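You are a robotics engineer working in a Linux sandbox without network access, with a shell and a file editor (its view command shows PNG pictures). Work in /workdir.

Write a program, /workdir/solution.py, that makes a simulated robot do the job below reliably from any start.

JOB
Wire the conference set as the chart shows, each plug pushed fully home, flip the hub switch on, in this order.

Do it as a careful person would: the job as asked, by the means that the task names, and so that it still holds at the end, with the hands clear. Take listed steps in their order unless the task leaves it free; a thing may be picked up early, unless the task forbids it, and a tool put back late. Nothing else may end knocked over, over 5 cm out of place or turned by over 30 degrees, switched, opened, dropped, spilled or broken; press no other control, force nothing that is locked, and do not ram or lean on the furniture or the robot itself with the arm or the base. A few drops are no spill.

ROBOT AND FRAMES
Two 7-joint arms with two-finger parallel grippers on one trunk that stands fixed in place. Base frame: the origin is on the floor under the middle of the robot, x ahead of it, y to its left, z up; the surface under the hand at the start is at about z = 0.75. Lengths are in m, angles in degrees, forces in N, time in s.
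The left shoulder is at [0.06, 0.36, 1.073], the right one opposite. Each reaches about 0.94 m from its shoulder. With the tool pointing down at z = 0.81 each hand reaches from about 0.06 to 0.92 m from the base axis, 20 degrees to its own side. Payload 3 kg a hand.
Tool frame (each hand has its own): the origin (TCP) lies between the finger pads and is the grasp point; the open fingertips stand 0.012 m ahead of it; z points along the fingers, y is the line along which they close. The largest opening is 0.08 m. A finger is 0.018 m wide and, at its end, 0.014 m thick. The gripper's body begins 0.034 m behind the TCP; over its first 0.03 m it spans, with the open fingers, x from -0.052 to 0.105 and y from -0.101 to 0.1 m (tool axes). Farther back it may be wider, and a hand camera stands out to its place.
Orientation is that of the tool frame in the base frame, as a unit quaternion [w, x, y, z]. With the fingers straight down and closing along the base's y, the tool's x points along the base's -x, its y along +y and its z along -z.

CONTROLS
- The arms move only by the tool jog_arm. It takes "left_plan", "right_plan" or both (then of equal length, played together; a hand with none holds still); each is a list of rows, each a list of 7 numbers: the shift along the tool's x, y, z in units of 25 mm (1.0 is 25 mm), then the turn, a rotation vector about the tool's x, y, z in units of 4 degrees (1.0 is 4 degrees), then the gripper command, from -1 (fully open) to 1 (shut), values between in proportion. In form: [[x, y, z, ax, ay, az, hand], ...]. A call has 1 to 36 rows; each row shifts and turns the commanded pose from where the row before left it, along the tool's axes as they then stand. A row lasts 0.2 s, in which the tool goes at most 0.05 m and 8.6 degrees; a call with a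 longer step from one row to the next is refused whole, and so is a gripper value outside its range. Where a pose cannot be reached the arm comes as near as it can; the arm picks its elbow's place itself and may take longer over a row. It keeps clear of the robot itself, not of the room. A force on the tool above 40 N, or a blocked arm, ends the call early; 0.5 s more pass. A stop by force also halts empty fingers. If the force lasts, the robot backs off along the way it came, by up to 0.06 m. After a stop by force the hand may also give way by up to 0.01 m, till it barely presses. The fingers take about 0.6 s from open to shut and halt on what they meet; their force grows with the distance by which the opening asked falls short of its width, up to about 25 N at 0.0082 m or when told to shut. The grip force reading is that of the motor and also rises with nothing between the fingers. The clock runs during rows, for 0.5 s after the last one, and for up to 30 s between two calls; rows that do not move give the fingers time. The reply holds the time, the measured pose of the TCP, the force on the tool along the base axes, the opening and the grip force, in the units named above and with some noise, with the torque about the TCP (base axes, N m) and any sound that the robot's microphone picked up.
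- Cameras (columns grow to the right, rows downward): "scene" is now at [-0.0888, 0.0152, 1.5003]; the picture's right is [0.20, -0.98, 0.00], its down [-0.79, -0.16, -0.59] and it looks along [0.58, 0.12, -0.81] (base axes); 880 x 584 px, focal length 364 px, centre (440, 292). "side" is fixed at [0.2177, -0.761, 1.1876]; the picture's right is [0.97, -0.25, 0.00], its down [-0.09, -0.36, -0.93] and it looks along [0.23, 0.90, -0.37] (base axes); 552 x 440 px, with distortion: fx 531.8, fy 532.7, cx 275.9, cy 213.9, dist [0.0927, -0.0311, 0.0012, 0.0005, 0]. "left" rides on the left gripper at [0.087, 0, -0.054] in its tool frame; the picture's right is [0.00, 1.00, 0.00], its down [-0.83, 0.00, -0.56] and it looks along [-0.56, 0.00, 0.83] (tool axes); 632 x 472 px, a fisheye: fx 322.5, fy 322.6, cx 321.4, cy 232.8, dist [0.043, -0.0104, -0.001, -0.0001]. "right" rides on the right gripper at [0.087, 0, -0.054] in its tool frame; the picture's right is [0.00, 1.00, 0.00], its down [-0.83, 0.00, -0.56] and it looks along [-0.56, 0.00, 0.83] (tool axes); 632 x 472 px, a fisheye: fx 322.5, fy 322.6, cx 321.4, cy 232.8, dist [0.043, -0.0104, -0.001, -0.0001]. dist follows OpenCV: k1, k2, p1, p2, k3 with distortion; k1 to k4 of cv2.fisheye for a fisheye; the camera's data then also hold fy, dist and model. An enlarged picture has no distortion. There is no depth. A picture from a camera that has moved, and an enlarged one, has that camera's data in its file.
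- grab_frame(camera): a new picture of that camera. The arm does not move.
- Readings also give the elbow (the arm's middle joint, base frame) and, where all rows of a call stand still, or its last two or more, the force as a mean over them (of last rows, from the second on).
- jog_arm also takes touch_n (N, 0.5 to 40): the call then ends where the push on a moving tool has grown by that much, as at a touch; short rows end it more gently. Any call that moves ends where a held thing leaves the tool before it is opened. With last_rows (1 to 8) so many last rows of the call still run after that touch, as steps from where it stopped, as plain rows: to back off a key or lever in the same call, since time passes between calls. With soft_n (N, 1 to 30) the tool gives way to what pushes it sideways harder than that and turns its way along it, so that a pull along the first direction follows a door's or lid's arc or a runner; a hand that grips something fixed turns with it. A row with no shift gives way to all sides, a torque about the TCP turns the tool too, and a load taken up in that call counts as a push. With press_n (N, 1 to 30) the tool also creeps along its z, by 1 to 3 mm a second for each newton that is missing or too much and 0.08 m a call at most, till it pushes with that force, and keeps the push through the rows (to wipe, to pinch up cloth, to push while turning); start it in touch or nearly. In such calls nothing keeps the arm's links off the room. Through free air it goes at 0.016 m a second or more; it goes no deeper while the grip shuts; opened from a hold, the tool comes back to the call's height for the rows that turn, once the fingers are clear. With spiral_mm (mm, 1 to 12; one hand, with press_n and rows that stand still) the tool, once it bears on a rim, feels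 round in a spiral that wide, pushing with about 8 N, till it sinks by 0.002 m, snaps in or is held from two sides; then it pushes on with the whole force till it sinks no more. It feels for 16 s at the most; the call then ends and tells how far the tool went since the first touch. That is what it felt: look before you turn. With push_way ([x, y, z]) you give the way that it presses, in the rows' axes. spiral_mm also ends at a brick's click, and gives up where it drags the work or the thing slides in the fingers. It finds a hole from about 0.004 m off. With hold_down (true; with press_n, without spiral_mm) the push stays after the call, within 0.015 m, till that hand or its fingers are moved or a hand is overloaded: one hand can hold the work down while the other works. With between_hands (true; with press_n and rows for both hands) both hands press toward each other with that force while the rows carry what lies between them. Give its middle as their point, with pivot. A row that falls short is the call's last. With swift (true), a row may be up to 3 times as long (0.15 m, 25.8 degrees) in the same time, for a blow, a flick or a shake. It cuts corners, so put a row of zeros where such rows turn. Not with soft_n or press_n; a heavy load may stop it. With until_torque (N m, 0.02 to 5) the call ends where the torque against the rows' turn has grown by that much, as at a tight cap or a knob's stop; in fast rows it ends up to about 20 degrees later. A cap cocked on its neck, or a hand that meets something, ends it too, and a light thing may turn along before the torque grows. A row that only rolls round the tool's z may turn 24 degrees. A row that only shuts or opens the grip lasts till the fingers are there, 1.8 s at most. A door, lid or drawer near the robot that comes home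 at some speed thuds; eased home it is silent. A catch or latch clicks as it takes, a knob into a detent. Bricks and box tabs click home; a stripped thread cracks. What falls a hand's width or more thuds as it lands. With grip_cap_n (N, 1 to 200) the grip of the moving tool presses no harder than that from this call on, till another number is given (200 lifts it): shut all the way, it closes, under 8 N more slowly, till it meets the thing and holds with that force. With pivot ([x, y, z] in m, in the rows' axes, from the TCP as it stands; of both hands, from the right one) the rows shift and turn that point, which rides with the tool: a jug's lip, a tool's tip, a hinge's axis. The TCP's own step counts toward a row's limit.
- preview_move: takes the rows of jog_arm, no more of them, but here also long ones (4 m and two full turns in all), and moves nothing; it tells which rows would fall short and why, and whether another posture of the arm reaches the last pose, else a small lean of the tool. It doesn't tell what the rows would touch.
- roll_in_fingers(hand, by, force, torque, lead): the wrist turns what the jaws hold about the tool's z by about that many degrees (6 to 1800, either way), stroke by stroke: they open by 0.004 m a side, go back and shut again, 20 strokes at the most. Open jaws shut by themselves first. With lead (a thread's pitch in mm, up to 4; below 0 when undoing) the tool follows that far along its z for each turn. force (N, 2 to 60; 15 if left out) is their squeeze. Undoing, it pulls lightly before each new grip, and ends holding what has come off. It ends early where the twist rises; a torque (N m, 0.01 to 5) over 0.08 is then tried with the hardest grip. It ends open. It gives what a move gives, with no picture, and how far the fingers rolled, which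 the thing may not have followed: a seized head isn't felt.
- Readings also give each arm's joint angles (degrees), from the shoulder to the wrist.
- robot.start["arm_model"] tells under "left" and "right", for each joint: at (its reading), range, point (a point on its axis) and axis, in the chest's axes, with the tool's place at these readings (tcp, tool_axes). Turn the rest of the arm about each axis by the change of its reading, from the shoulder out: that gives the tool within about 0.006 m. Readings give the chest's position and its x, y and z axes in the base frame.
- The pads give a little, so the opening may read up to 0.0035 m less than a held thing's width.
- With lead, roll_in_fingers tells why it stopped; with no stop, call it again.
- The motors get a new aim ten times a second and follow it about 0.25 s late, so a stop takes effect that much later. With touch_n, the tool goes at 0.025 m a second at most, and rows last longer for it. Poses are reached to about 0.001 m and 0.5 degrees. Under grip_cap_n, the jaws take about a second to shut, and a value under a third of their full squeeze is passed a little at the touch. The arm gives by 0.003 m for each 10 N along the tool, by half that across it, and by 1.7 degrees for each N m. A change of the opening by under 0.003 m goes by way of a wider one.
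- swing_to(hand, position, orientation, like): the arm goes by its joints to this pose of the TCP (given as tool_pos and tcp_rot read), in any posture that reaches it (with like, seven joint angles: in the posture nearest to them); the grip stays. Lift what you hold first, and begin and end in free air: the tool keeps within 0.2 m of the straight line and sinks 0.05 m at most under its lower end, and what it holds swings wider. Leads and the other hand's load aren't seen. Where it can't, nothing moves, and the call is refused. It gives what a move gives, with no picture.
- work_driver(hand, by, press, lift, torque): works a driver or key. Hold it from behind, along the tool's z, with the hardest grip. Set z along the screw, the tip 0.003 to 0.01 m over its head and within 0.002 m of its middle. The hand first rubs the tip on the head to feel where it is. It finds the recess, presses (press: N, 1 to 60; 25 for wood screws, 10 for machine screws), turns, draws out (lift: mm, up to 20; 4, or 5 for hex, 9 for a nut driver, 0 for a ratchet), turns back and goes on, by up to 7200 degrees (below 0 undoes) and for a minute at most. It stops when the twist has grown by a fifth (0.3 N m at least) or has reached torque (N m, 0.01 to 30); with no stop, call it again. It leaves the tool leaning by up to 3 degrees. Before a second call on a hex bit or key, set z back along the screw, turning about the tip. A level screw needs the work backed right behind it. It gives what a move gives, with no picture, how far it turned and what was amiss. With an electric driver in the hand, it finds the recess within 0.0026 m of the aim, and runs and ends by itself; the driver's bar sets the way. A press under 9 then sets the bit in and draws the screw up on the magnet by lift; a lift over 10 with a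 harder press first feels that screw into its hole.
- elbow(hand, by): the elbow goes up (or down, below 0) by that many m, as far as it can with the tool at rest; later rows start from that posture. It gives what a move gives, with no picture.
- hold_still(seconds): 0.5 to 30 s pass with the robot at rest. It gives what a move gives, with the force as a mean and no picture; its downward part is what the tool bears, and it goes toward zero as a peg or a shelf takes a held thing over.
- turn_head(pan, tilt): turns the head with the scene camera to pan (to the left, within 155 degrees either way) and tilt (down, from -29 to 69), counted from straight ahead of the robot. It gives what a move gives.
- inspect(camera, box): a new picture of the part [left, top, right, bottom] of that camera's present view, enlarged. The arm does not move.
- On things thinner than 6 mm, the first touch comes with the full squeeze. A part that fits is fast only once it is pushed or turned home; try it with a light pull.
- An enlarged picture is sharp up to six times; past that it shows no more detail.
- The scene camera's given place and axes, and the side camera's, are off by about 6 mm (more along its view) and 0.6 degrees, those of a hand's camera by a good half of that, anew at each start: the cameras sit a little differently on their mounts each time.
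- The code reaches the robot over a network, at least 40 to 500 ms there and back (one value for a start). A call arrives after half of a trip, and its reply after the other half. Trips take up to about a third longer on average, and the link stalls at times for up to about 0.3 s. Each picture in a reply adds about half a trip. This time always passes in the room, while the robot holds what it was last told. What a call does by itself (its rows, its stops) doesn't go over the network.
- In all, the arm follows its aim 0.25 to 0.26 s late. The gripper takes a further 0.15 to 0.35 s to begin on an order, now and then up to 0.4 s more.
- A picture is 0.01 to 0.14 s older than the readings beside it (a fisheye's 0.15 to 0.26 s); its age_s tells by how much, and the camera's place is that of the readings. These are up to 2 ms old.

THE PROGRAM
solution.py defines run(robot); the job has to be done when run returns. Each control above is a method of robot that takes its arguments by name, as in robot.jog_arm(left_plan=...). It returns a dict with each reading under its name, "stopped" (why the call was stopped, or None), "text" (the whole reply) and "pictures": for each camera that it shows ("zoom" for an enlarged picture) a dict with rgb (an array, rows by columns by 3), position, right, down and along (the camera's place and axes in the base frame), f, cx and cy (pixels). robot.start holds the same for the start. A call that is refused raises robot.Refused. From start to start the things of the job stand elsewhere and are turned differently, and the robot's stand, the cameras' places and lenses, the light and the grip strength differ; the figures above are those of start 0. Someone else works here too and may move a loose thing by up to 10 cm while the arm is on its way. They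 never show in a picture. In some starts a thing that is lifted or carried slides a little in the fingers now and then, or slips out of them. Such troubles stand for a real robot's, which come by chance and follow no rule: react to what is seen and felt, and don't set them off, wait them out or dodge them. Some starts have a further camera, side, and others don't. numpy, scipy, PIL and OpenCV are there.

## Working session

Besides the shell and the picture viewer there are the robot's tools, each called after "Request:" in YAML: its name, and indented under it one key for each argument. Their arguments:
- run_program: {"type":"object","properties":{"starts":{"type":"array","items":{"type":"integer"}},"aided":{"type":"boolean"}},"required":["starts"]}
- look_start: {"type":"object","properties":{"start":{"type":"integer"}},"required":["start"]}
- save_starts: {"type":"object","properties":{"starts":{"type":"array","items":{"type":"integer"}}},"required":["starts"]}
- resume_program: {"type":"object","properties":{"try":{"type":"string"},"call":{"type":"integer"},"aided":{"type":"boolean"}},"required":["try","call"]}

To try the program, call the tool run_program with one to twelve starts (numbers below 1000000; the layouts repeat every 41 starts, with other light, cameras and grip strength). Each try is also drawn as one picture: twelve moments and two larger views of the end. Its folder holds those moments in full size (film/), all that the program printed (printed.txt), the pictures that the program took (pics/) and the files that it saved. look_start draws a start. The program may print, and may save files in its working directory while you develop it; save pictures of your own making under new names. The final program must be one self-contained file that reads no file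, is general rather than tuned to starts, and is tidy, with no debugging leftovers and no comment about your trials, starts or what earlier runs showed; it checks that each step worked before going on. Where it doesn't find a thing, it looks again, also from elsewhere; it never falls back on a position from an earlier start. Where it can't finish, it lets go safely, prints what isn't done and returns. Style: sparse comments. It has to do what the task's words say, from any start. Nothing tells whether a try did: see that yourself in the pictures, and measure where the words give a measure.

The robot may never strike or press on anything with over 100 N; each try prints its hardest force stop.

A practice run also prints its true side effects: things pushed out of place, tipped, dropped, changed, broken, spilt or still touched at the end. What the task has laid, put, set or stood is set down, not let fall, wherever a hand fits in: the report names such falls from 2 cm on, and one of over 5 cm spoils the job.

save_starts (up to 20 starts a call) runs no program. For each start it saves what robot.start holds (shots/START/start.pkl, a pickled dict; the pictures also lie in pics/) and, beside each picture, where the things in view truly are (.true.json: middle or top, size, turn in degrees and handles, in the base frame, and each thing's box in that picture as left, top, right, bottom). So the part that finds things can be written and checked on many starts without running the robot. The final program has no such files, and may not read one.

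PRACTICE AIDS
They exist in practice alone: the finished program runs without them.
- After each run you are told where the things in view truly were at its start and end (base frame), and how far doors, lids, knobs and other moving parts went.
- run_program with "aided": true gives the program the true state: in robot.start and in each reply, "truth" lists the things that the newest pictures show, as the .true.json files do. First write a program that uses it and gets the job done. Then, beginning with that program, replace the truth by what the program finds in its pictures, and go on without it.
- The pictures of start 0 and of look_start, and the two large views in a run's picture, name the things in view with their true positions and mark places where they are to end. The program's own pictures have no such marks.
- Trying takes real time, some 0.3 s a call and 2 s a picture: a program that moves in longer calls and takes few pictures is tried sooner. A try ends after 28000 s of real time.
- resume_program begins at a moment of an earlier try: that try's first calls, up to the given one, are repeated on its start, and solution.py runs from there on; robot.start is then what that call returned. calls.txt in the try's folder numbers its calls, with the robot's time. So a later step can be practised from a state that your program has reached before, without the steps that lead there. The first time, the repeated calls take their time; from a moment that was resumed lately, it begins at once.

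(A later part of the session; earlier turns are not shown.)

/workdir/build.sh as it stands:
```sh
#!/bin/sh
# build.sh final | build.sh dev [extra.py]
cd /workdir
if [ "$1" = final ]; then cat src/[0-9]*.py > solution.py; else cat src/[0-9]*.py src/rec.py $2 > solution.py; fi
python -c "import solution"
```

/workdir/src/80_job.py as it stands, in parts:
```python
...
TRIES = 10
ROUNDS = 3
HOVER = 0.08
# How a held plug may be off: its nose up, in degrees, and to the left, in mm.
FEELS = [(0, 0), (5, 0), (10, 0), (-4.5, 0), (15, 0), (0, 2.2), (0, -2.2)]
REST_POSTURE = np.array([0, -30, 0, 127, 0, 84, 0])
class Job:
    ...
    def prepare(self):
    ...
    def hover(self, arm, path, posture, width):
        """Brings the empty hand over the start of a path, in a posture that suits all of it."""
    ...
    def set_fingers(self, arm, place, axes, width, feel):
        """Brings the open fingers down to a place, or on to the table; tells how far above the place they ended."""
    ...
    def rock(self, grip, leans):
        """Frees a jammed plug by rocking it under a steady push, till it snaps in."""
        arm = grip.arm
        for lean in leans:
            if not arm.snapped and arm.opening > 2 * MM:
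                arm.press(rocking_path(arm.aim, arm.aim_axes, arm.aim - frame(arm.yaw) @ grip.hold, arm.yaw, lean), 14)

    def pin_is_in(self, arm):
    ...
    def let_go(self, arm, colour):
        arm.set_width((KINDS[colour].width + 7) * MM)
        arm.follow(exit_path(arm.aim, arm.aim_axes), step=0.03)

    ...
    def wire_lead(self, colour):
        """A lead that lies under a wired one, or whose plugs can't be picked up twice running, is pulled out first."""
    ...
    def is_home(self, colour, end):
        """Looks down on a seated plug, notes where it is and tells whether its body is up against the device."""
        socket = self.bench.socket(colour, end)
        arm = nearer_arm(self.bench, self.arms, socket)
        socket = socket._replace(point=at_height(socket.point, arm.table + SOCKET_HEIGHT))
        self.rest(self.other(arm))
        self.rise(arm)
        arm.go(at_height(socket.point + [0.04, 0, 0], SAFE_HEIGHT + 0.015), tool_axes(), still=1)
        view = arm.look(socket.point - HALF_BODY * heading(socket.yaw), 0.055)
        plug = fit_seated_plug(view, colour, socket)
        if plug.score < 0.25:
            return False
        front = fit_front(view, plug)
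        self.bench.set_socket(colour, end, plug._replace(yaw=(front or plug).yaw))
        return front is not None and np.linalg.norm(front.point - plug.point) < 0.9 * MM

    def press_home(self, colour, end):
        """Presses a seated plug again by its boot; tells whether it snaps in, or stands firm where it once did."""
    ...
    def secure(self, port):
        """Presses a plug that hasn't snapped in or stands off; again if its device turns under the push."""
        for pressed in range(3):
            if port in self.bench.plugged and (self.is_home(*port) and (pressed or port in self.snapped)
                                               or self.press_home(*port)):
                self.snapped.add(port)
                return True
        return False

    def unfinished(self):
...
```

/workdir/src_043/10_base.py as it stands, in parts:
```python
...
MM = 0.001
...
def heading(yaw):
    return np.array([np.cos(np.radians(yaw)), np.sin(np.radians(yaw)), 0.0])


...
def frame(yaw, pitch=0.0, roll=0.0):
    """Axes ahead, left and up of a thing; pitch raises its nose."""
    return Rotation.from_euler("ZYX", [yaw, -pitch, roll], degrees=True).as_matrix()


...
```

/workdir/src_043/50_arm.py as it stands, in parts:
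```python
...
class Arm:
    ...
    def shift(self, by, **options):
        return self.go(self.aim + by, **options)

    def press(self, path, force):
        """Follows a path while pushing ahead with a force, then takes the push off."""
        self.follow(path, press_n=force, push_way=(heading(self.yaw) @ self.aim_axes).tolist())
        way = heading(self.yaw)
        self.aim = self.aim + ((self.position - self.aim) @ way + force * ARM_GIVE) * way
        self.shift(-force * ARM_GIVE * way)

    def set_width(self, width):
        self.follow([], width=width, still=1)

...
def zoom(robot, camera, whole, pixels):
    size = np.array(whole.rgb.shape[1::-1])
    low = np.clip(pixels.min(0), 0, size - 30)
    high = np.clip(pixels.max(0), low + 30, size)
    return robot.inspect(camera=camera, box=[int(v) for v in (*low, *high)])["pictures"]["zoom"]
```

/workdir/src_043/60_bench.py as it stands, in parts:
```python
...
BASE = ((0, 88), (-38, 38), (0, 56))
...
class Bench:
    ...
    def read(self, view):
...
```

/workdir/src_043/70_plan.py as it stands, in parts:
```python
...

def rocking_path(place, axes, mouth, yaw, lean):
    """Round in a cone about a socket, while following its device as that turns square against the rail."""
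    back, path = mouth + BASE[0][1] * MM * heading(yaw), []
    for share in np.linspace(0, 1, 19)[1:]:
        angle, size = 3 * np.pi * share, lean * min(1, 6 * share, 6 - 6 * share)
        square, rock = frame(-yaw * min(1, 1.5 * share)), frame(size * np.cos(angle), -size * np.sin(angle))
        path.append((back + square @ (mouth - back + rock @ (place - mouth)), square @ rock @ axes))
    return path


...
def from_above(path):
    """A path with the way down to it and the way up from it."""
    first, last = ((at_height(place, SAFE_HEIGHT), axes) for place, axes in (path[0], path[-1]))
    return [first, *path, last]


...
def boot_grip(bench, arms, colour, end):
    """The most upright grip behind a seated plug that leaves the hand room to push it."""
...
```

View /workdir/v/a.png

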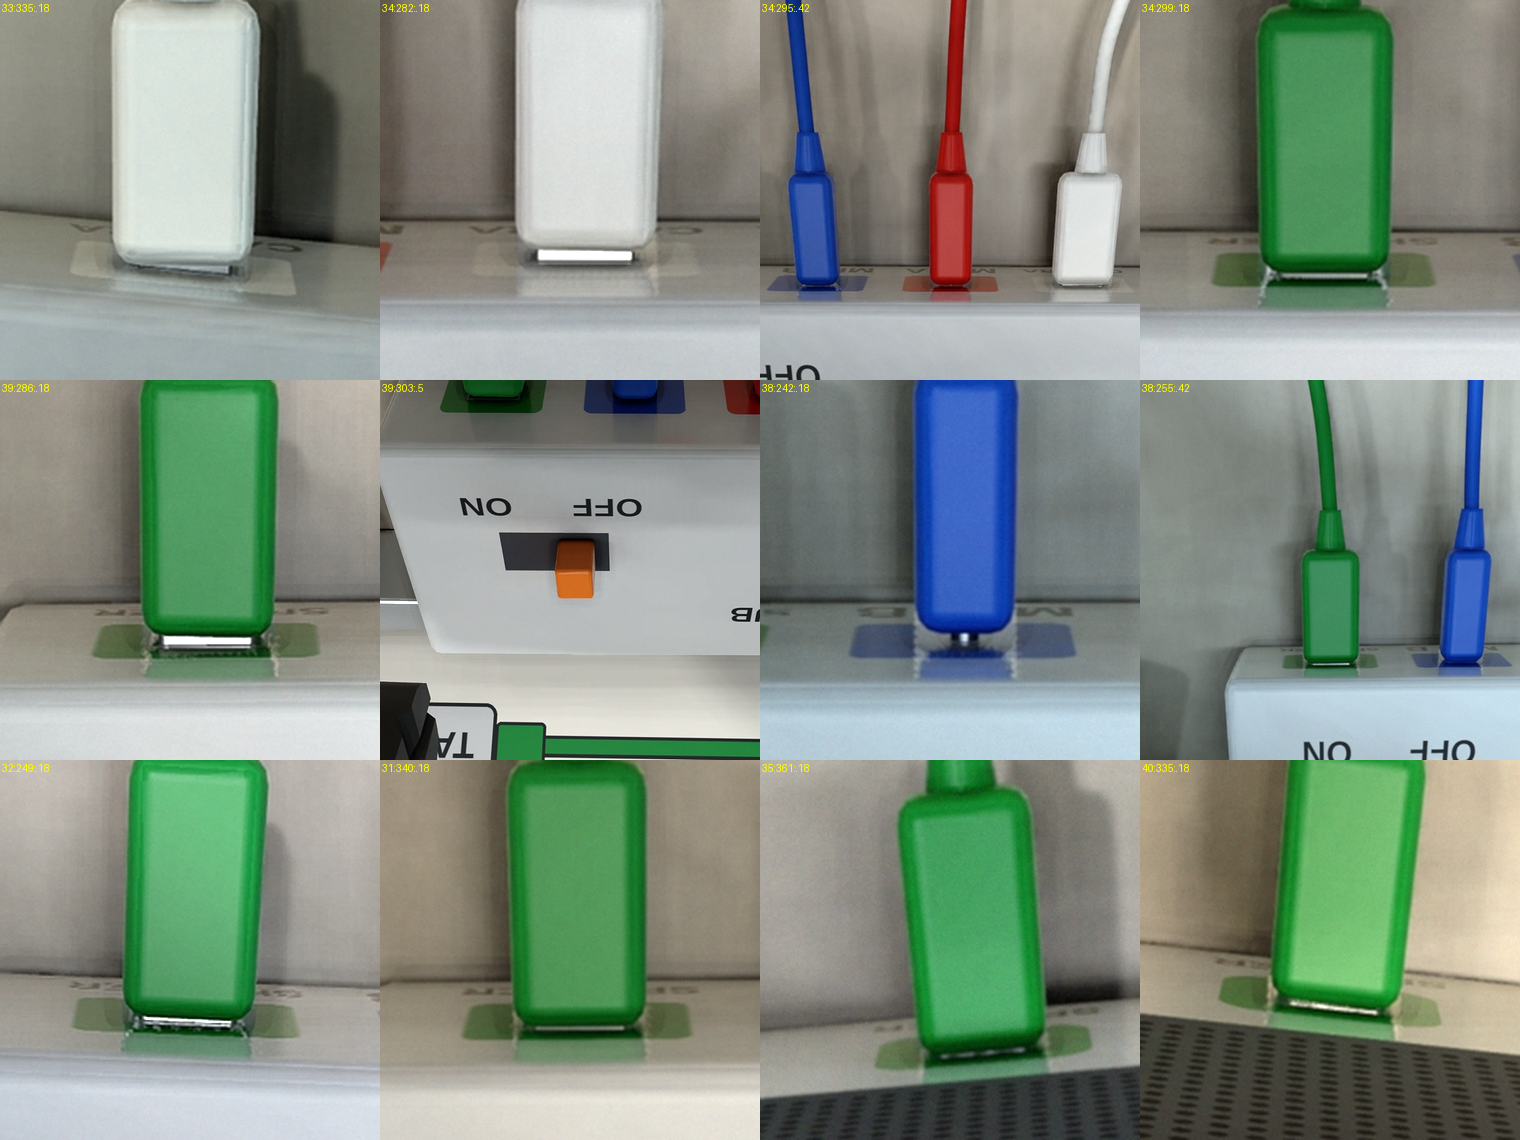

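```bash
cd /workdir && cp solution.py final_046.py && cp -r src src_046 && cat src/rec.py && cat tr.sh && ./build.sh dev
```

```text
import pickle, time, sys, traceback
np.set_printoptions(precision=4,suppress=True,linewidth=200)
LIMIT_S=1300;LIMIT_BAD=7
class Abort(Exception): pass
class Rec:
    def __init__(s,robot):
        s.r=robot;s.start=robot.start;s.Refused=robot.Refused;s.last=robot.start;s.log=[];s.n=0;s.t0=time.time();s.moves=[];s.out=open('trace.txt','w');s.states=[];s.grip=None;s.bad=0
    def note(s,*a): print(*a,file=s.out,flush=True)
    def __getattr__(s,name):
        def f(**kw):
            fr=sys._getframe(1);tag='';col=''
            while fr:
                if isinstance(fr.f_locals.get('self'),Job):
                    if not tag and fr.f_code.co_name!='w': tag=fr.f_code.co_name
                    if not col and fr.f_code.co_name in('wire_lead','press_home','is_home'): col=fr.f_locals['colour']
                fr=fr.f_back
            if s.last['clock']-s.start['clock']>LIMIT_S or s.bad>=LIMIT_BAD: raise Abort()
            try: r=getattr(s.r,name)(**kw);s.n+=1
            except s.Refused as e: s.note('   > refused',name,e);print('REFUSED',s.n,name,str(e)[:100]);raise
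            if 'clock' in r and 'left_tool_pos' in r:
                s.last=r;s.moves.append((s.n,name,kw,{k:v for k,v in r.items() if k not in('pictures','truth')}))
                if name in('jog_arm','swing_to'):
                    h=kw.get('hand') or ('left' if 'left_plan' in kw else 'right')
                    extra=[l[:150] for l in r['text'].split('\n') if not l.startswith(('left_','right_','chest','head','clock','stops so','left joints','right joints'))]
                    extra=[('touch' if 'as much as was asked' in l else l) for l in extra]
                    s.note('#%d'%s.n,r['clock'],h[0],tag,(np.array(r[h+'_tool_pos'])*1000).round(1),'F',r[h+'_wrist_force'],'w',r[h+'_opening'],'%s e%d'%(np.round(r[h+'_joint angles']).astype(int),r[h+'_elbow'][1]*1000) if tag in('rest','sight_socket','hover','wire_end','') else '',np.round(kw['like']).astype(int) if tag=='hover' and 'like' in kw else '',*extra)
                    if 'press_n' in kw: print('R',end='')
                    if tag=='press_home' and 'snap' in r['text']: print('[RESNAP',s.n,col,end='] ')
                    if r['stopped'] and 'touch' not in extra and 'press_n' not in kw: print('[STOP',s.n,tag,r['stopped'][31:76].replace('the force on the tool passed its',''),end='] ');s.bad+=0.5*('held' not in r['stopped'])
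            for c,p in r.get('pictures',{}).items():
                s.log.append(dict(n=s.n,cam=kw.get('camera'),tag=tag+' '+col,pic={k:v for k,v in p.items() if k!='rgb'},truth=r.get('truth'),grip=s.grip,read={k:v for k,v in s.last.items() if k not in('pictures','truth','text','arm_model')}))
            return r
        return f
def brief(x):
    if isinstance(x,Grip): return 'Grip(%s %s yaw %.0f p%d roll %.0f style %s hold %s)'%(x.arm.side[0],(x.place[:2]*1000).round(),np.degrees(np.arctan2(-x.axes[0,1],x.axes[1,1])),x.pitch,np.degrees(x.axes[2,1]),x.style,None if x.hold is None else (x.hold*1000).round(1))
    if isinstance(x,Tow): return 'Tow(%s %s)'%(x.arm.side[0],[(*(p*1000).round().astype(int).tolist(),round(bearing(-a[:,0]))) for p,a in x.draw+x.lay[-1:]])
    if isinstance(x,Sighting): return 'S(%s %.1f %.2f%s)'%((x.point[:2]*1000).round(1),x.yaw,x.score,' tilt %d'%x.tilt if x.tilt else '')
    return str(x)[:100]
REC=None
def traced(f):
    def w(*a,**k):
        r=f(*a,**k);REC.note('   >',f.__name__,*[x for x in a if isinstance(x,str)],brief(r))
        if f.__name__=='pick_up':
            REC.bad+=0.7*(r is None);REC.grip=r and tuple(r._replace(arm=r.arm.side,socket=r.socket and tuple(r.socket)))
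            print('%d:%s%s'%(REC.n,a[1][:3],'-' if r is None else '~relay' if r.socket is None else ''),end=' ')
        if f.__name__=='fit_plug' and r.tilt: print('tilt%d'%r.tilt,end=' ')
        if f.__name__=='fit_seated_plug': print('%s%.0f/'%(a[1][:3],r.score*100),end='')
        if f.__name__=='fit_front': print('none' if r is None else '%.1f'%((r.point-a[1].point)[0]*1000),end=' ')
        if f.__name__=='press_home': REC.bad+=1.0*(not r)
        if f.__name__=='find_socket' and r is None: print('nosock',end=' ');REC.bad+=0.4
        if f.__name__=='pin_is_in' and not a[1].snapped: print('.',end='')
        if f.__name__=='push_in': print('in' if r else 'FAIL',end=' | ');REC.bad+=0.6*(not r)
        if f.__name__=='pull_out': print('%d:pull-%s%s'%(REC.n,a[1][:3],'' if r else '-FAIL'),end=' ');REC.bad+=0.3*(not r)
        if f.__name__ in('push_by_boot','lay_down','fetch_block','hoist','press_home'): print(f.__name__,end=' ')
        return r
    return w
for _n in ('best_grip','fit_plug','fit_seated_plug','fit_front','find_socket','best_tow','fit_cable','boot_grip','find_slider','find_block'): globals()[_n]=traced(globals()[_n])
for _n in ('pick_up','push_in','pull_out','press_home','pin_is_in','lay_down','fetch_block','hoist'): setattr(Job,_n,traced(getattr(Job,_n)))
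_look=Bench.look
def _l(b):
    _look(b);REC.note('   > bench',REC.n,'plugged',len(b.plugged),'empty',len(b.empty),{c:[brief(p) for p in b.loose[c]] for c in KINDS if b.loose[c]} if 0 else [len(b.loose[c]) for c in KINDS])
    REC.states.append((REC.n,set(b.plugged),b.camera_error,b.hub and tuple(b.hub),{c:tuple(s) for c,s in b.devices.items()}))
Bench.look=_l
def run(robot):
    global REC
    REC=Rec(robot);job=Job(REC)
    try:
        dev_work(job) if 'dev_work' in globals() else job.work()
        job.finish();job.report()
    except Abort: print('ABORT')
    except Exception: traceback.print_exc(file=sys.stdout)
    pickle.dump(dict(log=REC.log,moves=REC.moves,states=REC.states,mounts={a.side:a.mount for a in job.arms}),open('log.pkl','wb'));print('clock',REC.last['clock'],'calls',REC.n)
#!/bin/bash
# tr.sh rundir from to
awk -v a=$2 -v b=$3 '/^#/{n=substr($1,2)+0} n>=a && n<=b' runs/$1*/trace.txt | sed -E 's/the (left|right) tool went since the first touch:/went/; s/stopped in row ([0-9]+) \((left|right) hand\):/row\1/; s/the force on the tool passed its limit at/LIMIT/; s/; the commanded pose.*//; s/\(the readings.*//; s/it sank and bears again, or is held from two sides/sank/; s/hardest press of base, trunk or arm so far:/HP/; s/ +/ /g' | cut -c1-200
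```

Request:
run_program:
  starts: [34,37]
  aided: true

```text
start 34: the program ran to its end; ended at 464 s after 246 calls; force stops 0; side effects: none; picture: runs/047_start34/film.png
truly, at the start (base frame, m): black lead middle [0.298, 0.328, 0.752]; black plug middle [0.429, 0.378, 0.756], turned -84.0 degrees; black plug middle [0.437, 0.307, 0.756], turned -84.0 degrees; white lead middle [0.331, -0.197, 0.752]; white plug middle [0.442, -0.112, 0.755], turned -67.0 degrees; white plug middle [0.47, -0.178, 0.755], turned -67.0 degrees; red lead middle [0.361, -0.083, 0.752]; red plug middle [0.468, 0.01, 0.756], turned -64.0 degrees; red plug middle [0.5, -0.055, 0.756], turned -64.0 degrees; blue lead middle [0.401, 0.209, 0.752]; blue plug middle [0.534, 0.259, 0.756], turned -84.0 degrees; blue plug middle [0.541, 0.188, 0.756], turned -84.0 degrees; green lead middle [0.297, -0.31, 0.752]; green plug middle [0.437, -0.286, 0.756], turned -95.0 degrees; green plug middle [0.43, -0.358, 0.756], turned -95.0 degrees; hub switch middle [0.615, -0.042, 0.814], slid to 0.0 (shut 0.0, open 0.012)
truly, at the end (base frame, m): black lead middle [0.459, 0.236, 0.764]; black plug middle [0.574, 0.392, 0.782], turned -78.0 degrees; black plug middle [0.577, 0.091, 0.782], turned -94.0 degrees; white lead middle [0.452, 0.175, 0.763]; white plug middle [0.578, 0.297, 0.781], turned -88.0 degrees; white plug middle [0.572, 0.051, 0.781], turned -86.0 degrees; red lead middle [0.445, 0.107, 0.763]; red plug middle [0.581, 0.202, 0.782], turned -89.0 degrees; red plug middle [0.573, 0.015, 0.782], turned -94.0 degrees; blue lead middle [0.439, -0.072, 0.764]; blue plug middle [0.57, -0.023, 0.782], turned -95.0 degrees; blue plug middle [0.576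, -0.155, 0.782], turned -103.0 degrees; green lead middle [0.449, -0.183, 0.763]; green plug middle [0.567, -0.06, 0.782], turned -94.0 degrees; green plug middle [0.581, -0.307, 0.782], turned -90.0 degrees; hub switch middle [0.617, -0.054, 0.814], slid to 0.012 (shut 0.0, open 0.012)
truly, parts that move: hub switch slides from 0 (shut) to 12 (open) mm: 0 at the start, 0 to 12 on the way, 12 at the end
19:red in | 35:red in | 50:bla in | 65:bla in | 81:whi Rin | 99:whi in | 114:gre in | 129:gre~relay lay_down 145:gre in | 168:pull-blu 180:blu in | 196:blu in | bla44/-0.0 whi87/0.8 red90/0.1 bla49/0.1 whi84/1.3 Rpress_home red87/0.2 blu88/0.1 gre83/-0.1 blu84/0.3 gre85/-0.2 All ten plugs are home and the hub is switched on.
clock 463.9 calls 246

start 37: the program ran to its end; ended at 459 s after 237 calls; force stops 0; side effects: none; picture: runs/047_start37/film.png
truly, at the start (base frame, m): black lead middle [0.372, 0.37, 0.752]; black plug middle [0.512, 0.363, 0.756], turned -108.0 degrees; black plug middle [0.49, 0.295, 0.756], turned -108.0 degrees; white lead middle [0.383, -0.206, 0.752]; white plug middle [0.516, -0.163, 0.755], turned -87.0 degrees; white plug middle [0.52, -0.235, 0.755], turned -87.0 degrees; red lead middle [0.382, 0.073, 0.752]; red plug middle [0.509, 0.112, 0.756], turned -96.0 degrees; red plug middle [0.528, 0.04, 0.756], turned -86.0 degrees; blue lead middle [0.294, 0.142, 0.752]; blue plug middle [0.434, 0.16, 0.756], turned -97.0 degrees; blue plug middle [0.425, 0.089, 0.756], turned -97.0 degrees; green lead middle [0.313, -0.341, 0.752]; green plug middle [0.424, -0.255, 0.756], turned -67.0 degrees; green plug middle [0.453, -0.319, 0.756], turned -66.0 degrees; hub switch middle [0.612, -0.051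, 0.814], slid to 0.0 (shut 0.0, open 0.012)
truly, at the end (base frame, m): black lead middle [0.464, 0.245, 0.765]; black plug middle [0.579, 0.397, 0.782], turned -91.0 degrees; black plug middle [0.576, 0.085, 0.782], turned -95.0 degrees; white lead middle [0.451, 0.176, 0.765]; white plug middle [0.578, 0.291, 0.782], turned -89.0 degrees; white plug middle [0.573, 0.047, 0.782], turned -96.0 degrees; red lead middle [0.442, 0.096, 0.762]; red plug middle [0.578, 0.178, 0.782], turned -97.0 degrees; red plug middle [0.571, 0.009, 0.782], turned -96.0 degrees; blue lead middle [0.44, -0.099, 0.764]; blue plug middle [0.568, -0.028, 0.782], turned -96.0 degrees; blue plug middle [0.579, -0.166, 0.782], turned -85.0 degrees; green lead middle [0.448, -0.191, 0.763]; green plug middle [0.564, -0.066, 0.782], turned -96.0 degrees; green plug middle [0.58, -0.319, 0.782], turned -93.0 degrees; hub switch middle [0.613, -0.061, 0.814], slid to 0.012 (shut 0.0, open 0.012)
truly, parts that move: hub switch slides from 0 (shut) to 12 (open) mm: 0 at the start, 0 to 12 on the way, 12 at the end
19:red in | 34:red in | 49:bla in | 64:bla Rin | 82:whi in | 98:whi in | 114:gre in | 129:gre~relay lay_down 145:gre in | 169:pull-blu 181:blu in | 197:blu in | bla48/-0.1 whi86/0.1 red87/0.0 bla43/0.6 whi84/0.3 red86/0.2 blu87/0.0 gre83/-0.1 blu86/0.2 gre84/0.1 All ten plugs are home and the hub is switched on.
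clock 458.5 calls 237
```

```bash
cd /workdir && ./tr.sh 047_start34 196 246; ls runs/047_start34/pics | grep png | tail -14
```

```text
#196 390.8 r pick_up [ 466.8 -215.8 824.4] F [-0.4, 0.2, -0.3] w 0.0113 
 > pick_up blue device Grip(r [ 466. -215.] yaw -29 p8 roll 0 style (False, 8, 0) hold [-22. 0. 7.7])
#197 393.0 r sight_socket [ 516.1 -107.2 875.1] F [0.1, 0.2, 0.5] w 0.0113 [ 12 13 16 138 -18 24 44] e-305 
 > find_socket blue S([ 579.3 -153.1] -13.5 0.99)
#199 395.8 r push_in [ 539.4 -144.1 790. ] F [-0.2, -0.8, -0.5] w 0.0113 
#200 400.0 r push_in [ 566.9 -152.4 789.5] F [-4.8, -2.0, 1.2] w 0.0113 heard: snap touch
 > pin_is_in True
 > push_in Grip(r [ 466. -215.] yaw -29 p8 roll 0 style (False, 8, 0) hold [-22. 0. 7.7])
#201 401.6 r let_go [ 566.9 -152.5 789.5] F [-0.2, -1.1, -0.2] w 0.0192 
#202 404.0 r let_go [ 522.4 -141.8 978.1] F [0.1, 0.5, -0.4] w 0.0192 
#203 406.0 r rest [ 450.3 -336.8 1220.3] F [0.2, -0.4, -0.4] w 0.0192 [ 1 -30 2 127 1 84 3] e-357 
 > bench 204 plugged 10 empty 2 [0, 0, 0, 0, 0]
#205 409.3 l is_home [630.1 396.2 995.2] F [-1.2, -0.8, -0.7] w 0.0193 
 > fit_seated_plug black S([589.6 394.7] 11.5 0.44)
 > fit_front S([589.6 394.7] 11.3 0.56)
#207 410.9 l is_home [631.3 298.9 997.8] F [-0.4, -0.9, -0.2] w 0.0193 
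 > fit_seated_plug white S([594. 297.1] 2.0 0.87)
 > fit_front S([594.8 297.2] 0.1 0.66)
#209 412.6 l is_home [630.7 201.7 996.7] F [-0.8, -0.2, -0.1] w 0.0193 
 > fit_seated_plug red S([594.1 201.9] 0.8 0.90)
 > fit_front S([594.3 201.9] 0.9 0.75)
#211 414.9 l rest [ 449.6 363.6 1219.8] F [-0.4, 0.5, 0.2] w 0.0193 [ 0 -30 0 127 0 84 0] e359 
#212 418.5 r is_home [631.6 90.5 995.5] F [0.8, 0.4, 0.3] w 0.0192 
 > fit_seated_plug black S([589.5 89.5] -4.1 0.49)
 > fit_front S([589.6 89.5] -4.3 0.73)
#214 419.7 r is_home [626.1 51.3 994.6] F [-0.2, -0.7, -0.2] w 0.0192 
 > fit_seated_plug white S([585.7 50.4] -6.3 0.84)
 > fit_front S([587. 50.3] -4.4 0.66)
 > boot_grip white hub Grip(r [544. 54.] yaw -4 p0 roll 0 style None hold [-42. 0. 3.])
#216 421.4 r hover [544. 53.9 980.8] F [-1.1, -0.1, 0.0] w 0.0192 [ 40 20 0 105 0 55 45] e-241 [ 41 20 0 105 0 55 45]
#217 422.8 r hover [542.1 50.2 863.8] F [0.4, 0.1, 0.3] w 0.0245 [ 40 30 1 109 0 41 45] e-211 
#218 424.5 r set_fingers [543.9 54.5 800.7] F [-0.5, 0.9, 0.7] w 0.0245 
#219 426.7 r set_fingers [544.2 54. 786.3] F [0.8, -0.4, 0.2] w 0.0245 
#220 427.9 r press_home [544.2 54. 786.4] F [-0.8, -0.9, 0.1] w 0.0063 
#221 430.2 r press_home [546.3 55. 785.1] F [-0.3, 1.2, 0.6] w 0.0063 touch
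#222 434.4 r rock [545.5 47.5 784.3] F [-15.7, 4.1, 1.4] w 0.006 
#223 435.1 r rock [545.4 47.1 785.3] F [-9.4, 5.0, 1.4] w 0.0061 
#224 437.1 r let_go [545.2 47.5 785.6] F [-0.5, -0.2, 0.2] w 0.0243 
#225 439.5 r let_go [505.4 44.9 979.8] F [0.2, -0.2, 0.2] w 0.0243 
 > press_home white hub True
#226 441.1 r is_home [624.5 12.7 996.9] F [0.0, -0.3, 0.3] w 0.0243 
 > fit_seated_plug red S([584.6 14. ] -3.4 0.87)
 > fit_front S([584.8 14. ] -4.9 0.76)
#228 442.5 r is_home [621.9 -22.4 996.3] F [-0.6, 0.3, -0.1] w 0.0243 
 > fit_seated_plug blue S([581.1 -23.1] -4.4 0.88)
 > fit_front S([581.2 -23.1] -4.8 0.75)
#230 443.8 r is_home [619.8 -59.9 995.9] F [0.4, -0.3, -0.5] w 0.0243 
 > fit_seated_plug green S([578.9 -61.1] -4.3 0.83)
 > fit_front S([578.8 -61.1] -4.7 0.66)
#232 445.5 r is_home [ 628.9 -157. 996.1] F [0.5, 0.9, -0.8] w 0.0243 
 > fit_seated_plug blue S([ 586.7 -158.2] -13.1 0.84)
 > fit_front S([ 586.9 -158.2] -11.9 0.76)
#234 447.5 r is_home [ 635.6 -309.3 995.5] F [-0.3, -0.3, 0.2] w 0.0243 
 > fit_seated_plug green S([ 592.7 -307.1] -0.7 0.85)
 > fit_front S([ 592.6 -307.1] -0.3 0.65)
#236 450.5 r switch_on [555.2 -24.8 901.6] F [-0.1, 0.3, 0.0] w 0.05 
 > find_slider [ 0.6175 -0.0432 0.8141]
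#238 452.6 r switch_on [624.2 4.7 839.3] F [-0.2, -0.2, 1.0] w 0.05 
#239 454.0 r switch_on [624.4 4.8 824.6] F [-0.3, -0.3, 0.1] w 0.05 
#240 456.8 r switch_on [622.7 -10.6 824.9] F [-0.1, 2.4, -0.5] w 0.0495 heard: click touch
#241 457.6 r switch_on [623.5 -6.4 824. ] F [-0.5, -0.2, -0.1] w 0.0501 
#242 458.7 r switch_on [623.2 -4.3 864.2] F [0.1, -0.4, 0.0] w 0.0501 
#243 460.7 r switch_on [551.6 -22.7 902. ] F [-0.7, -0.3, -1.0] w 0.0501 
 > find_slider [ 0.6164 -0.0551 0.8141]
#245 461.8 r rise [553.4 -21.8 981.6] F [0.0, 0.3, -1.1] w 0.0501 
#246 463.9 r rest [ 450.1 -335.9 1220.3] F [0.9, -0.4, 0.0] w 0.0501 [ 1 -30 2 127 1 84 2] e-358 
236_zoom.png
243_zoom.png
245_zoom.png
247_zoom.png
249_zoom.png
253_zoom.png
255_zoom.png
268_zoom.png
270_zoom.png
272_zoom.png
274_zoom.png
276_zoom.png
278_zoom.png
285_zoom.png
```

```bash
cd /workdir && cat > fin3.py <<'E'
import sys,glob
from PIL import Image, ImageDraw
import numpy as np
run=sys.argv[1]; a,b=int(sys.argv[2]),int(sys.argv[3]); z=float(sys.argv[4])
fs=sorted(glob.glob(f'runs/{run}/pics/*zoom.png'))[a:b or None]
T=460
M=Image.new('RGB',(T*3,T*((len(fs)+2)//3)))
for k,f in enumerate(fs):
    im=Image.open(f).convert('RGB'); w,h=im.size
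    m=min(w,h)*z
    c=im.crop((int(w/2-m),int(h/2-m),int(w/2+m),int(h/2+m))).resize((T,T),Image.LANCZOS)
    x=np.asarray(c).astype(float); x=np.clip(x*min(3,230/np.percentile(x,99)),0,255)
    c=Image.fromarray(x.astype('uint8'))
    ImageDraw.Draw(c).text((2,2),f[-12:],fill=(255,255,0))
    M.paste(c,(T*(k%3),T*(k//3)))
M.save('v/a.png')
E
python fin3.py 047_start34 -9 -6 .5
```

```text
(no output)
```

View /workdir/v/a.png

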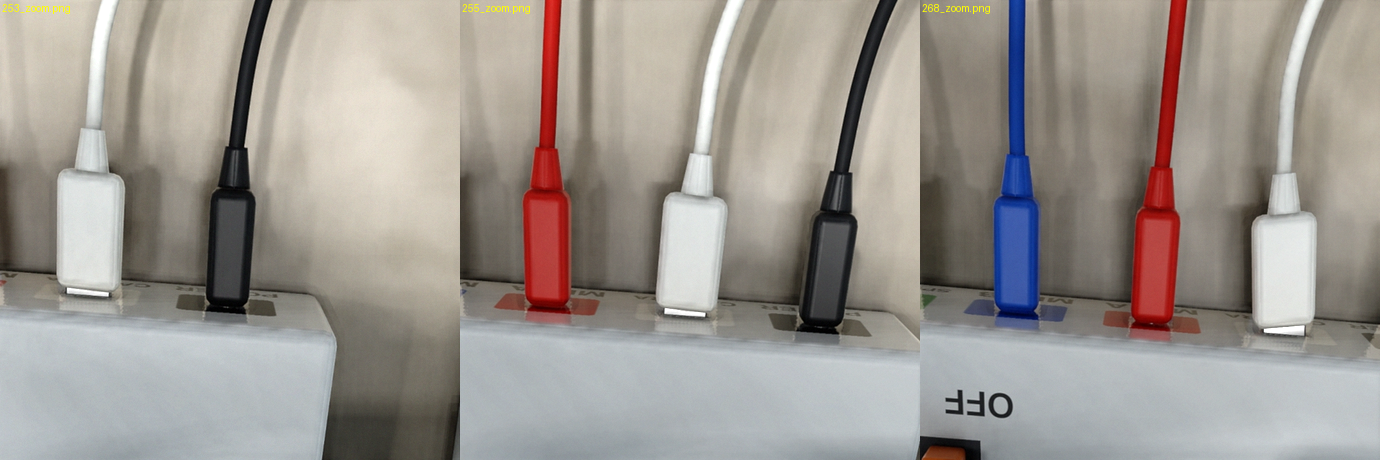

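```bash
cd /workdir; for d in runs/03[5-9]_* runs/04[0-7]_*; do [ -f $d/trace.txt ] && awk -v d=${d#runs/} '/fit_seated_plug/{a=$0} /fit_front/{b=$0} /boot_grip/{on=1; print "== " d; print a; print b} on&&/^#/&&/press_home|rock/{print} / > press_home/{print; on=0}' $d/trace.txt; done | sed -E 's/ +/ /g; s/stopped in row.*limit at/LIMIT/' | cut -c1-130 > /tmp/ph.txt; grep -c == /tmp/ph.txt; awk '/^== 04/{p=1} p' /tmp/ph.txt
```

```text
35
== 040_start140
 > fit_seated_plug red S([579.9 16.7] -1.3 0.89)
 > fit_front S([580.9 16.7] -1.4 0.77)
#227 427.2 r press_home [537.4 18.3 786.1] F [0.2, 1.3, 0.1] w 0.005 
#228 428.7 r press_home [537.7 18.4 785.1] F [-0.7, -1.1, 0.6] w 0.005 touch
#229 432.9 r rock [539.9 17. 785.3] F [-14.4, 0.8, 3.3] w 0.0049 
#230 433.6 r rock [539.9 16.8 785.4] F [-9.3, 3.0, 1.4] w 0.0049 
 > press_home red hub True
== 040_start170
 > fit_seated_plug green S([591.7 36.5] -2.1 0.83)
 > fit_front S([593.2 36.4] 1.4 0.66)
#292 640.1 r press_home [549.7 35. 786.8] F [-0.5, 0.2, 0.1] w 0.006 
#293 642.0 r press_home [550.7 36.3 785.2] F [-0.5, 0.1, 0.0] w 0.006 touch
#294 646.2 r rock [550.8 38.4 785.6] F [-15.4, -5.4, 2.4] w 0.006 
#295 647.0 r rock [550.7 38.1 785.9] F [-10.6, -2.4, 1.6] w 0.006 
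 > press_home green hub True
== 041_start168
 > fit_seated_plug black S([580.2 388.7] 18.3 0.39)
 > fit_front S([581.8 389.2] 19.7 0.62)
#197 448.4 l press_home [539.7 374.2 786.8] F [1.3, -0.9, -0.3] w 0.0057 
#198 451.2 l press_home [545.9 377.7 785.4] F [0.1, 0.5, -0.2] w 0.0057 touch
#199 455.7 l rock [550.6 423.4 785.6] F [-16.3, -3.5, 3.3] w 0.0057 
#200 456.7 l rock [550.5 423.3 785.7] F [-11.0, -4.1, 2.0] w 0.0057 
 > press_home black device True
== 041_start177
 > fit_seated_plug black S([589.6 95.1] 1.1 0.34)
 > fit_front S([588.3 95.1] 2.0 0.73)
#272 554.0 r press_home [547.7 93.1 786.5] F [-0.4, -0.6, -0.4] w 0.0064 
#273 555.6 r press_home [549.8 94.2 786.9] F [2.6, 2.7, -0.3] w 0.0064 touch
#274 559.8 r rock [553.8 99. 785.4] F [-16.6, -3.6, 3.2] w 0.0063 
#275 560.5 r rock [553.7 99. 785.4] F [-12.8, -3.9, 1.3] w 0.0063 
 > press_home black hub True
== 041_start179
 > fit_seated_plug white S([591.4 309.6] 5.0 0.83)
 > fit_front S([593.1 309.8] -1.9 0.63)
#268 615.4 l press_home [546.8 311. 786.9] F [0.2, -0.3, -0.2] w 0.0057 
#269 617.3 l press_home [549.7 309.8 785.5] F [-1.8, -1.9, 1.1] w 0.0059 touch
#270 621.6 l rock [550.5 305.9 785. ] F [-16.6, 1.1, 1.6] w 0.0058 
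#271 622.5 l rock [550.5 305.9 785.1] F [-9.1, 1.3, 0.4] w 0.0058 
 > press_home white device True
== 042_start181
 > fit_seated_plug white S([591. 299.2] 7.6 0.84)
 > fit_front S([592.1 299.4] 3.4 0.64)
#197 437.4 l press_home [546.7 296.7 787.5] F [-0.1, 1.3, 0.1] w 0.0054 
#198 439.3 l press_home [547.5 297.6 785.6] F [-1.0, 1.5, 0.4] w 0.0054 touch
#199 443.7 l rock [548.8 304.3 785. ] F [-14.7, -0.3, 0.5] w 0.0054 
#200 444.7 l rock [548.7 304.1 785.3] F [-7.2, -0.5, 0.2] w 0.0054 
 > press_home white device True
== 042_start212
 > fit_seated_plug white S([589.1 311.1] 7.4 0.83)
 > fit_front S([590.5 311.2] 4.0 0.65)
#226 481.2 l press_home [545. 307.8 786.7] F [0.9, 0.3, 0.4] w 0.0053 
#227 483.1 l press_home [547.3 308.9 786.2] F [-1.8, 2.1, 0.9] w 0.0053 touch
#228 487.3 l rock [548.8 316.6 785.4] F [-16.1, -1.7, 0.9] w 0.0054 
#229 488.1 l rock [548.8 316.4 785.5] F [-11.7, -2.2, 1.1] w 0.0054 
 > press_home white device True
== 042_start218
 > fit_seated_plug black S([537.2 404. ] 1.0 0.49)
 > fit_front S([538.3 404.1] 0.7 0.76)
#283 572.5 l press_home [495.6 403.5 786.3] F [0.2, 0.3, 0.7] w 0.006 
#284 580.3 l press_home [547.1 404.1 786.2] F [-4.4, -0.4, 1.8] w 0.0054 
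#285 582.0 l press_home [551.2 404.3 785.7] F [-2.7, 0.2, -1.0] w 0.0053 touch
#286 586.2 l rock [551.6 405.3 784.9] F [-13.9, -1.3, 1.4] w 0.0053 
#287 587.0 l rock [551.6 405.4 784.9] F [-8.2, -2.8, 0.5] w 0.0053 
 > press_home black device True
== 042_start218
 > fit_seated_plug green S([591.8 -54.8] -0.0 0.84)
 > fit_front S([593. -54.8] -0.7 0.68)
#309 614.9 r press_home [549.8 -53.9 786.8] F [-0.2, -0.2, 0.0] w 0.0062 
#310 617.0 r press_home [552.9 -54.3 785.5] F [-0.4, -1.1, 0.5] w 0.0061 touch
#311 621.1 r rock [553. -55.5 785.2] F [-14.1, 1.2, 1.0] w 0.006 
#312 621.9 r rock [552.9 -55.6 785.3] F [-11.1, -1.0, 1.6] w 0.006 
 > press_home green hub True
== 043_start25
 > fit_seated_plug white S([592.3 45.9] 0.1 0.79)
 > fit_front S([593.6 45.9] 0.2 0.65)
#257 523.9 r press_home [550.8 45.5 785.8] F [-0.5, -0.3, 0.4] w 0.0064 
#258 526.0 r press_home [551.8 45.5 785. ] F [-0.5, 2.3, 0.0] w 0.0064 touch
#259 530.1 r rock [553. 48.3 784.6] F [-17.1, 1.8, 1.2] w 0.0063 
#260 530.9 r rock [552.9 48.3 784.9] F [-9.4, 2.6, 0.1] w 0.0063 
 > press_home white hub True
== 043_start26
 > fit_seated_plug white S([593.4 51.3] -2.0 0.87)
 > fit_front S([594.6 51.2] 0.0 0.65)
#290 563.7 r press_home [552.2 52. 786.2] F [0.7, 1.3, 0.3] w 0.0059 
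#291 565.5 r press_home [553. 51.2 785.9] F [-0.7, 0.4, 0.4] w 0.0058 touch
#292 569.6 r rock [553.2 51.1 784.6] F [-14.4, -3.7, 0.1] w 0.0057 
#293 570.4 r rock [553.1 50.9 784.6] F [-10.3, -2.0, 0.3] w 0.0057 
 > press_home white hub True
== 043_start27
 > fit_seated_plug white S([589.4 294.7] 14.0 0.81)
 > fit_front None
#224 458.5 l press_home [546.1 283.7 786.7] F [0.1, -0.5, 0.1] w 0.0055 
#225 460.4 l press_home [547.3 285.1 785.7] F [-2.0, 2.7, 1.4] w 0.0055 touch
#226 464.6 l rock [546.7 315.4 784.9] F [-13.0, -4.5, 1.6] w 0.0057 
#227 465.3 l rock [546.5 315.7 785.1] F [-10.6, -4.5, 0.5] w 0.0057 
 > press_home white device True
== 043_start29
 > fit_seated_plug green S([592.7 44. ] -0.5 0.83)
 > fit_front S([593.9 44. ] -0.4 0.65)
#297 716.5 r press_home [550.4 43.9 786.5] F [0.0, 0.0, -0.3] w 0.0062 
#298 718.9 r press_home [552.7 44.6 785.5] F [0.6, -0.2, -0.1] w 0.0062 touch
#299 723.5 r rock [553.1 44.5 785.6] F [-16.2, -2.4, 1.9] w 0.0063 
#300 724.6 r rock [553. 44.4 785.6] F [-11.4, -1.5, 1.3] w 0.0063 
 > press_home green hub True
== 044_start205
 > fit_seated_plug white S([591.1 408.7] 6.2 0.83)
 > fit_front S([592. 408.8] 3.6 0.65)
#219 555.6 l press_home [547. 406.1 785.8] F [0.4, -0.5, 0.6] w 0.0058 
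#220 557.9 l press_home [548.1 407.2 785.4] F [-1.8, 1.3, 0.5] w 0.0058 touch
#221 562.5 l rock [550.1 414.7 784.1] F [-15.1, -2.9, 1.1] w 0.0059 
#222 563.7 l rock [550.1 414.5 784.3] F [-10.6, -1.9, 0.9] w 0.0059 
 > press_home white device True
== 044_start258
 > fit_seated_plug blue S([ 592.9 -174.6] -1.5 0.89)
 > fit_front S([ 594.7 -174.7] -0.8 0.76)
#301 765.9 r press_home [ 550.8 -174.2 786.7] F [-0.1, -0.5, 0.2] w 0.0064 
#302 768.1 r press_home [ 553.2 -174.4 785.6] F [0.0, -0.1, 0.0] w 0.0064 touch
#303 772.7 r rock [ 553.3 -175.7 786.1] F [-12.9, -0.2, 0.9] w 0.0063 
#304 773.9 r rock [ 553.3 -175.9 786.2] F [-7.5, 0.9, -0.5] w 0.0063 
 > press_home blue device True
== 044_start64
 > fit_seated_plug blue S([ 592.9 -153.8] 0.0 0.89)
 > fit_front S([ 593.9 -153.8] -0.1 0.76)
#399 834.3 r press_home [ 550. -153.6 786.1] F [-0.2, -0.1, 1.0] w 0.0057 
#400 836.2 r press_home [ 551. -153.8 785.3] F [-1.0, 0.1, -0.6] w 0.0053 touch
#401 840.6 r rock [ 551.1 -153.3 784.9] F [-16.5, -2.2, 1.4] w 0.0051 
#402 841.6 r rock [ 551.1 -153.3 785. ] F [-8.4, -0.9, 0.4] w 0.0051 
 > press_home blue device True
== 047_start34
 > fit_seated_plug white S([585.7 50.4] -6.3 0.84)
 > fit_front S([587. 50.3] -4.4 0.66)
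#220 427.9 r press_home [544.2 54. 786.4] F [-0.8, -0.9, 0.1] w 0.0063 
#221 430.2 r press_home [546.3 55. 785.1] F [-0.3, 1.2, 0.6] w 0.0063 touch
#222 434.4 r rock [545.5 47.5 784.3] F [-15.7, 4.1, 1.4] w 0.006 
#223 435.1 r rock [545.4 47.1 785.3] F [-9.4, 5.0, 1.4] w 0.0061 
 > press_home white hub True
```

```bash
cd /workdir && cat runs/04[0-7]_*/printed.txt | grep -oE '(bla|whi|red|blu|gre)[0-9]+/(-?[0-9.]+|none)' | python -c "
import sys,collections,numpy as np
d=collections.defaultdict(list)
for l in sys.stdin:
    a,b=l.strip().split('/');d[a[:3]].append(float('nan') if b=='none' else float(b))
for k,v in d.items():
    v=np.array(v);print(k,len(v),'none',np.isnan(v).sum(),sorted(collections.Counter(np.round(v[~np.isnan(v)]+0.0,1).tolist()).items()))
"
```

```text
bla 96 none 0 [(-1.2, 1), (-0.4, 1), (-0.3, 2), (-0.2, 7), (-0.1, 11), (0.0, 23), (0.1, 17), (0.2, 13), (0.3, 7), (0.4, 7), (0.5, 2), (0.6, 2), (0.8, 1), (1.1, 1), (1.6, 1)]
whi 98 none 1 [(-0.3, 1), (-0.2, 1), (-0.1, 6), (0.0, 15), (0.1, 12), (0.2, 16), (0.3, 16), (0.4, 11), (0.5, 4), (0.6, 6), (0.8, 1), (0.9, 2), (1.1, 1), (1.2, 1), (1.3, 2), (1.4, 1), (1.7, 1)]
red 98 none 0 [(-0.2, 1), (-0.1, 3), (0.0, 6), (0.1, 23), (0.2, 26), (0.3, 20), (0.4, 13), (0.5, 4), (0.6, 1), (1.0, 1)]
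blu 96 none 0 [(-0.1, 3), (0.0, 8), (0.1, 14), (0.2, 33), (0.3, 16), (0.4, 13), (0.5, 5), (0.6, 2), (1.0, 1), (1.8, 1)]
gre 98 none 0 [(-0.3, 2), (-0.2, 5), (-0.1, 11), (0.0, 16), (0.1, 31), (0.2, 10), (0.3, 6), (0.4, 4), (0.5, 5), (0.6, 2), (0.7, 1), (0.8, 2), (1.1, 1), (1.2, 1), (1.5, 1)]
```

```bash
cd /workdir && cat ed.py && python - <<'E'
import re
def sub(f,a,b):
    s=open(f).read(); assert s.count(a)==1,(f,a,s.count(a)); open(f,'w').write(s.replace(a,b))
sub('src/70_plan.py','''def rocking_path(place, axes, mouth, yaw, lean):
    """Round in a cone about a socket, while following its device as that turns square against the rail."""
    back, path = mouth + BASE[0][1] * MM * heading(yaw), []
''','''def rocking_path(bench, place, axes, mouth, yaw, lean):
    """Round in a cone about a socket, while following its device as that turns square against the rail."""
    back, path = mouth + BASE[0][1] * MM * heading(yaw), []
    # The hub doesn't turn under a push near the corner with which it meets the rail.
    turn = 0 if 0.02 < np.sign(yaw) * (bench.middle - mouth[1]) < 0.1 else -yaw
''')
sub('src/70_plan.py','frame(-yaw * min(1, 1.5 * share))','frame(turn * min(1, 1.5 * share))')
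sub('src/80_job.py','''                arm.press(rocking_path(arm.aim, arm.aim_axes, arm.aim - frame(arm.yaw) @ grip.hold, arm.yaw, lean), 14)
''','''                mouth = arm.aim - frame(arm.yaw) @ grip.hold
                arm.press(rocking_path(self.bench, arm.aim, arm.aim_axes, mouth, arm.yaw, lean), 14)
''')
sub('src/80_job.py','''        """Presses a plug that hasn't snapped in or stands off; again if its device turns under the push."""
        for pressed in range(3):
            if port in self.bench.plugged and (self.is_home(*port) and (pressed or port in self.snapped)
                                               or self.press_home(*port)):
                self.snapped.add(port)
                return True
        return False
''','''        """Presses a plug that hasn't snapped in or stands off, till it is seen to be home or goes no farther."""
        home, firm = self.is_home(*port) and port in self.snapped, False
        for _ in range(PRESSES):
            if home or port not in self.bench.plugged:
                break
            firm = self.press_home(*port)
            home = port in self.bench.plugged and self.is_home(*port)
            if home or firm:
                self.snapped.add(port)
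        return home or firm
''')
sub('src/80_job.py','ROUNDS = 3\n','ROUNDS = 3\nPRESSES = 4\nFLUSH = 0.7 * MM\n')
sub('src/80_job.py','< 0.9 * MM','< FLUSH')
E
cat > src/x10.py <<'E'

LIMIT_S=1500;LIMIT_BAD=30
def dev_work(job):
    rng=np.random.default_rng(int(abs(job.robot.start['left_tool_pos'][0])*1e4))
    job.prepare()
    for c in ('white','green'): job.wire_lead(c)
    b=job.bench
    for cyc in range(2):
        for port in sorted(b.plugged):
            print('\n',port,end=' ')
            job.is_home(*port)
            g=boot_grip(b,job.arms,*port)
            if g is None or not job.hover(g.arm,from_above([(g.place,g.axes)]),g.posture,g.width): continue
            arm=g.arm
            if job.set_fingers(arm,g.place,g.axes,g.width,False)<5*MM:
                arm.set_width(0)
                s=rng.choice([-1,1]); far=(7 if port[1]=='hub' else rng.uniform(12,25))*MM
                arm.shift(frame(arm.yaw)@[-1.5*MM,s*far,0],step=0.003)
                if port[1]=='hub' or rng.random()<.5: arm.shift(frame(arm.yaw)@[0,-s*5*MM,0],step=0.003)
            job.let_go(arm,port[0])
            print('=>',end=' ')
            print(job.secure(port),end='')
_ff=fit_front
def fit_front(v,p):
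    r=_ff(v,p); print('(%.0f|%s)'%(p.yaw,'%.0f'%r.yaw if r else '-'),end=' '); return r
E
./build.sh dev src/x10.py; awk 'length>120' src/[0-9]*.py
```

```text
def sub(f,a,b,c=1):
    s=open(f).read();assert a in s,(f,a);open(f,'w').write(s.replace(a,b,c))
def between(f,a,b,new):
    s=open(f).read();i=s.index(a);j=s.index(b,i) if b else len(s);open(f,'w').write(s[:i]+new+s[j:])
```

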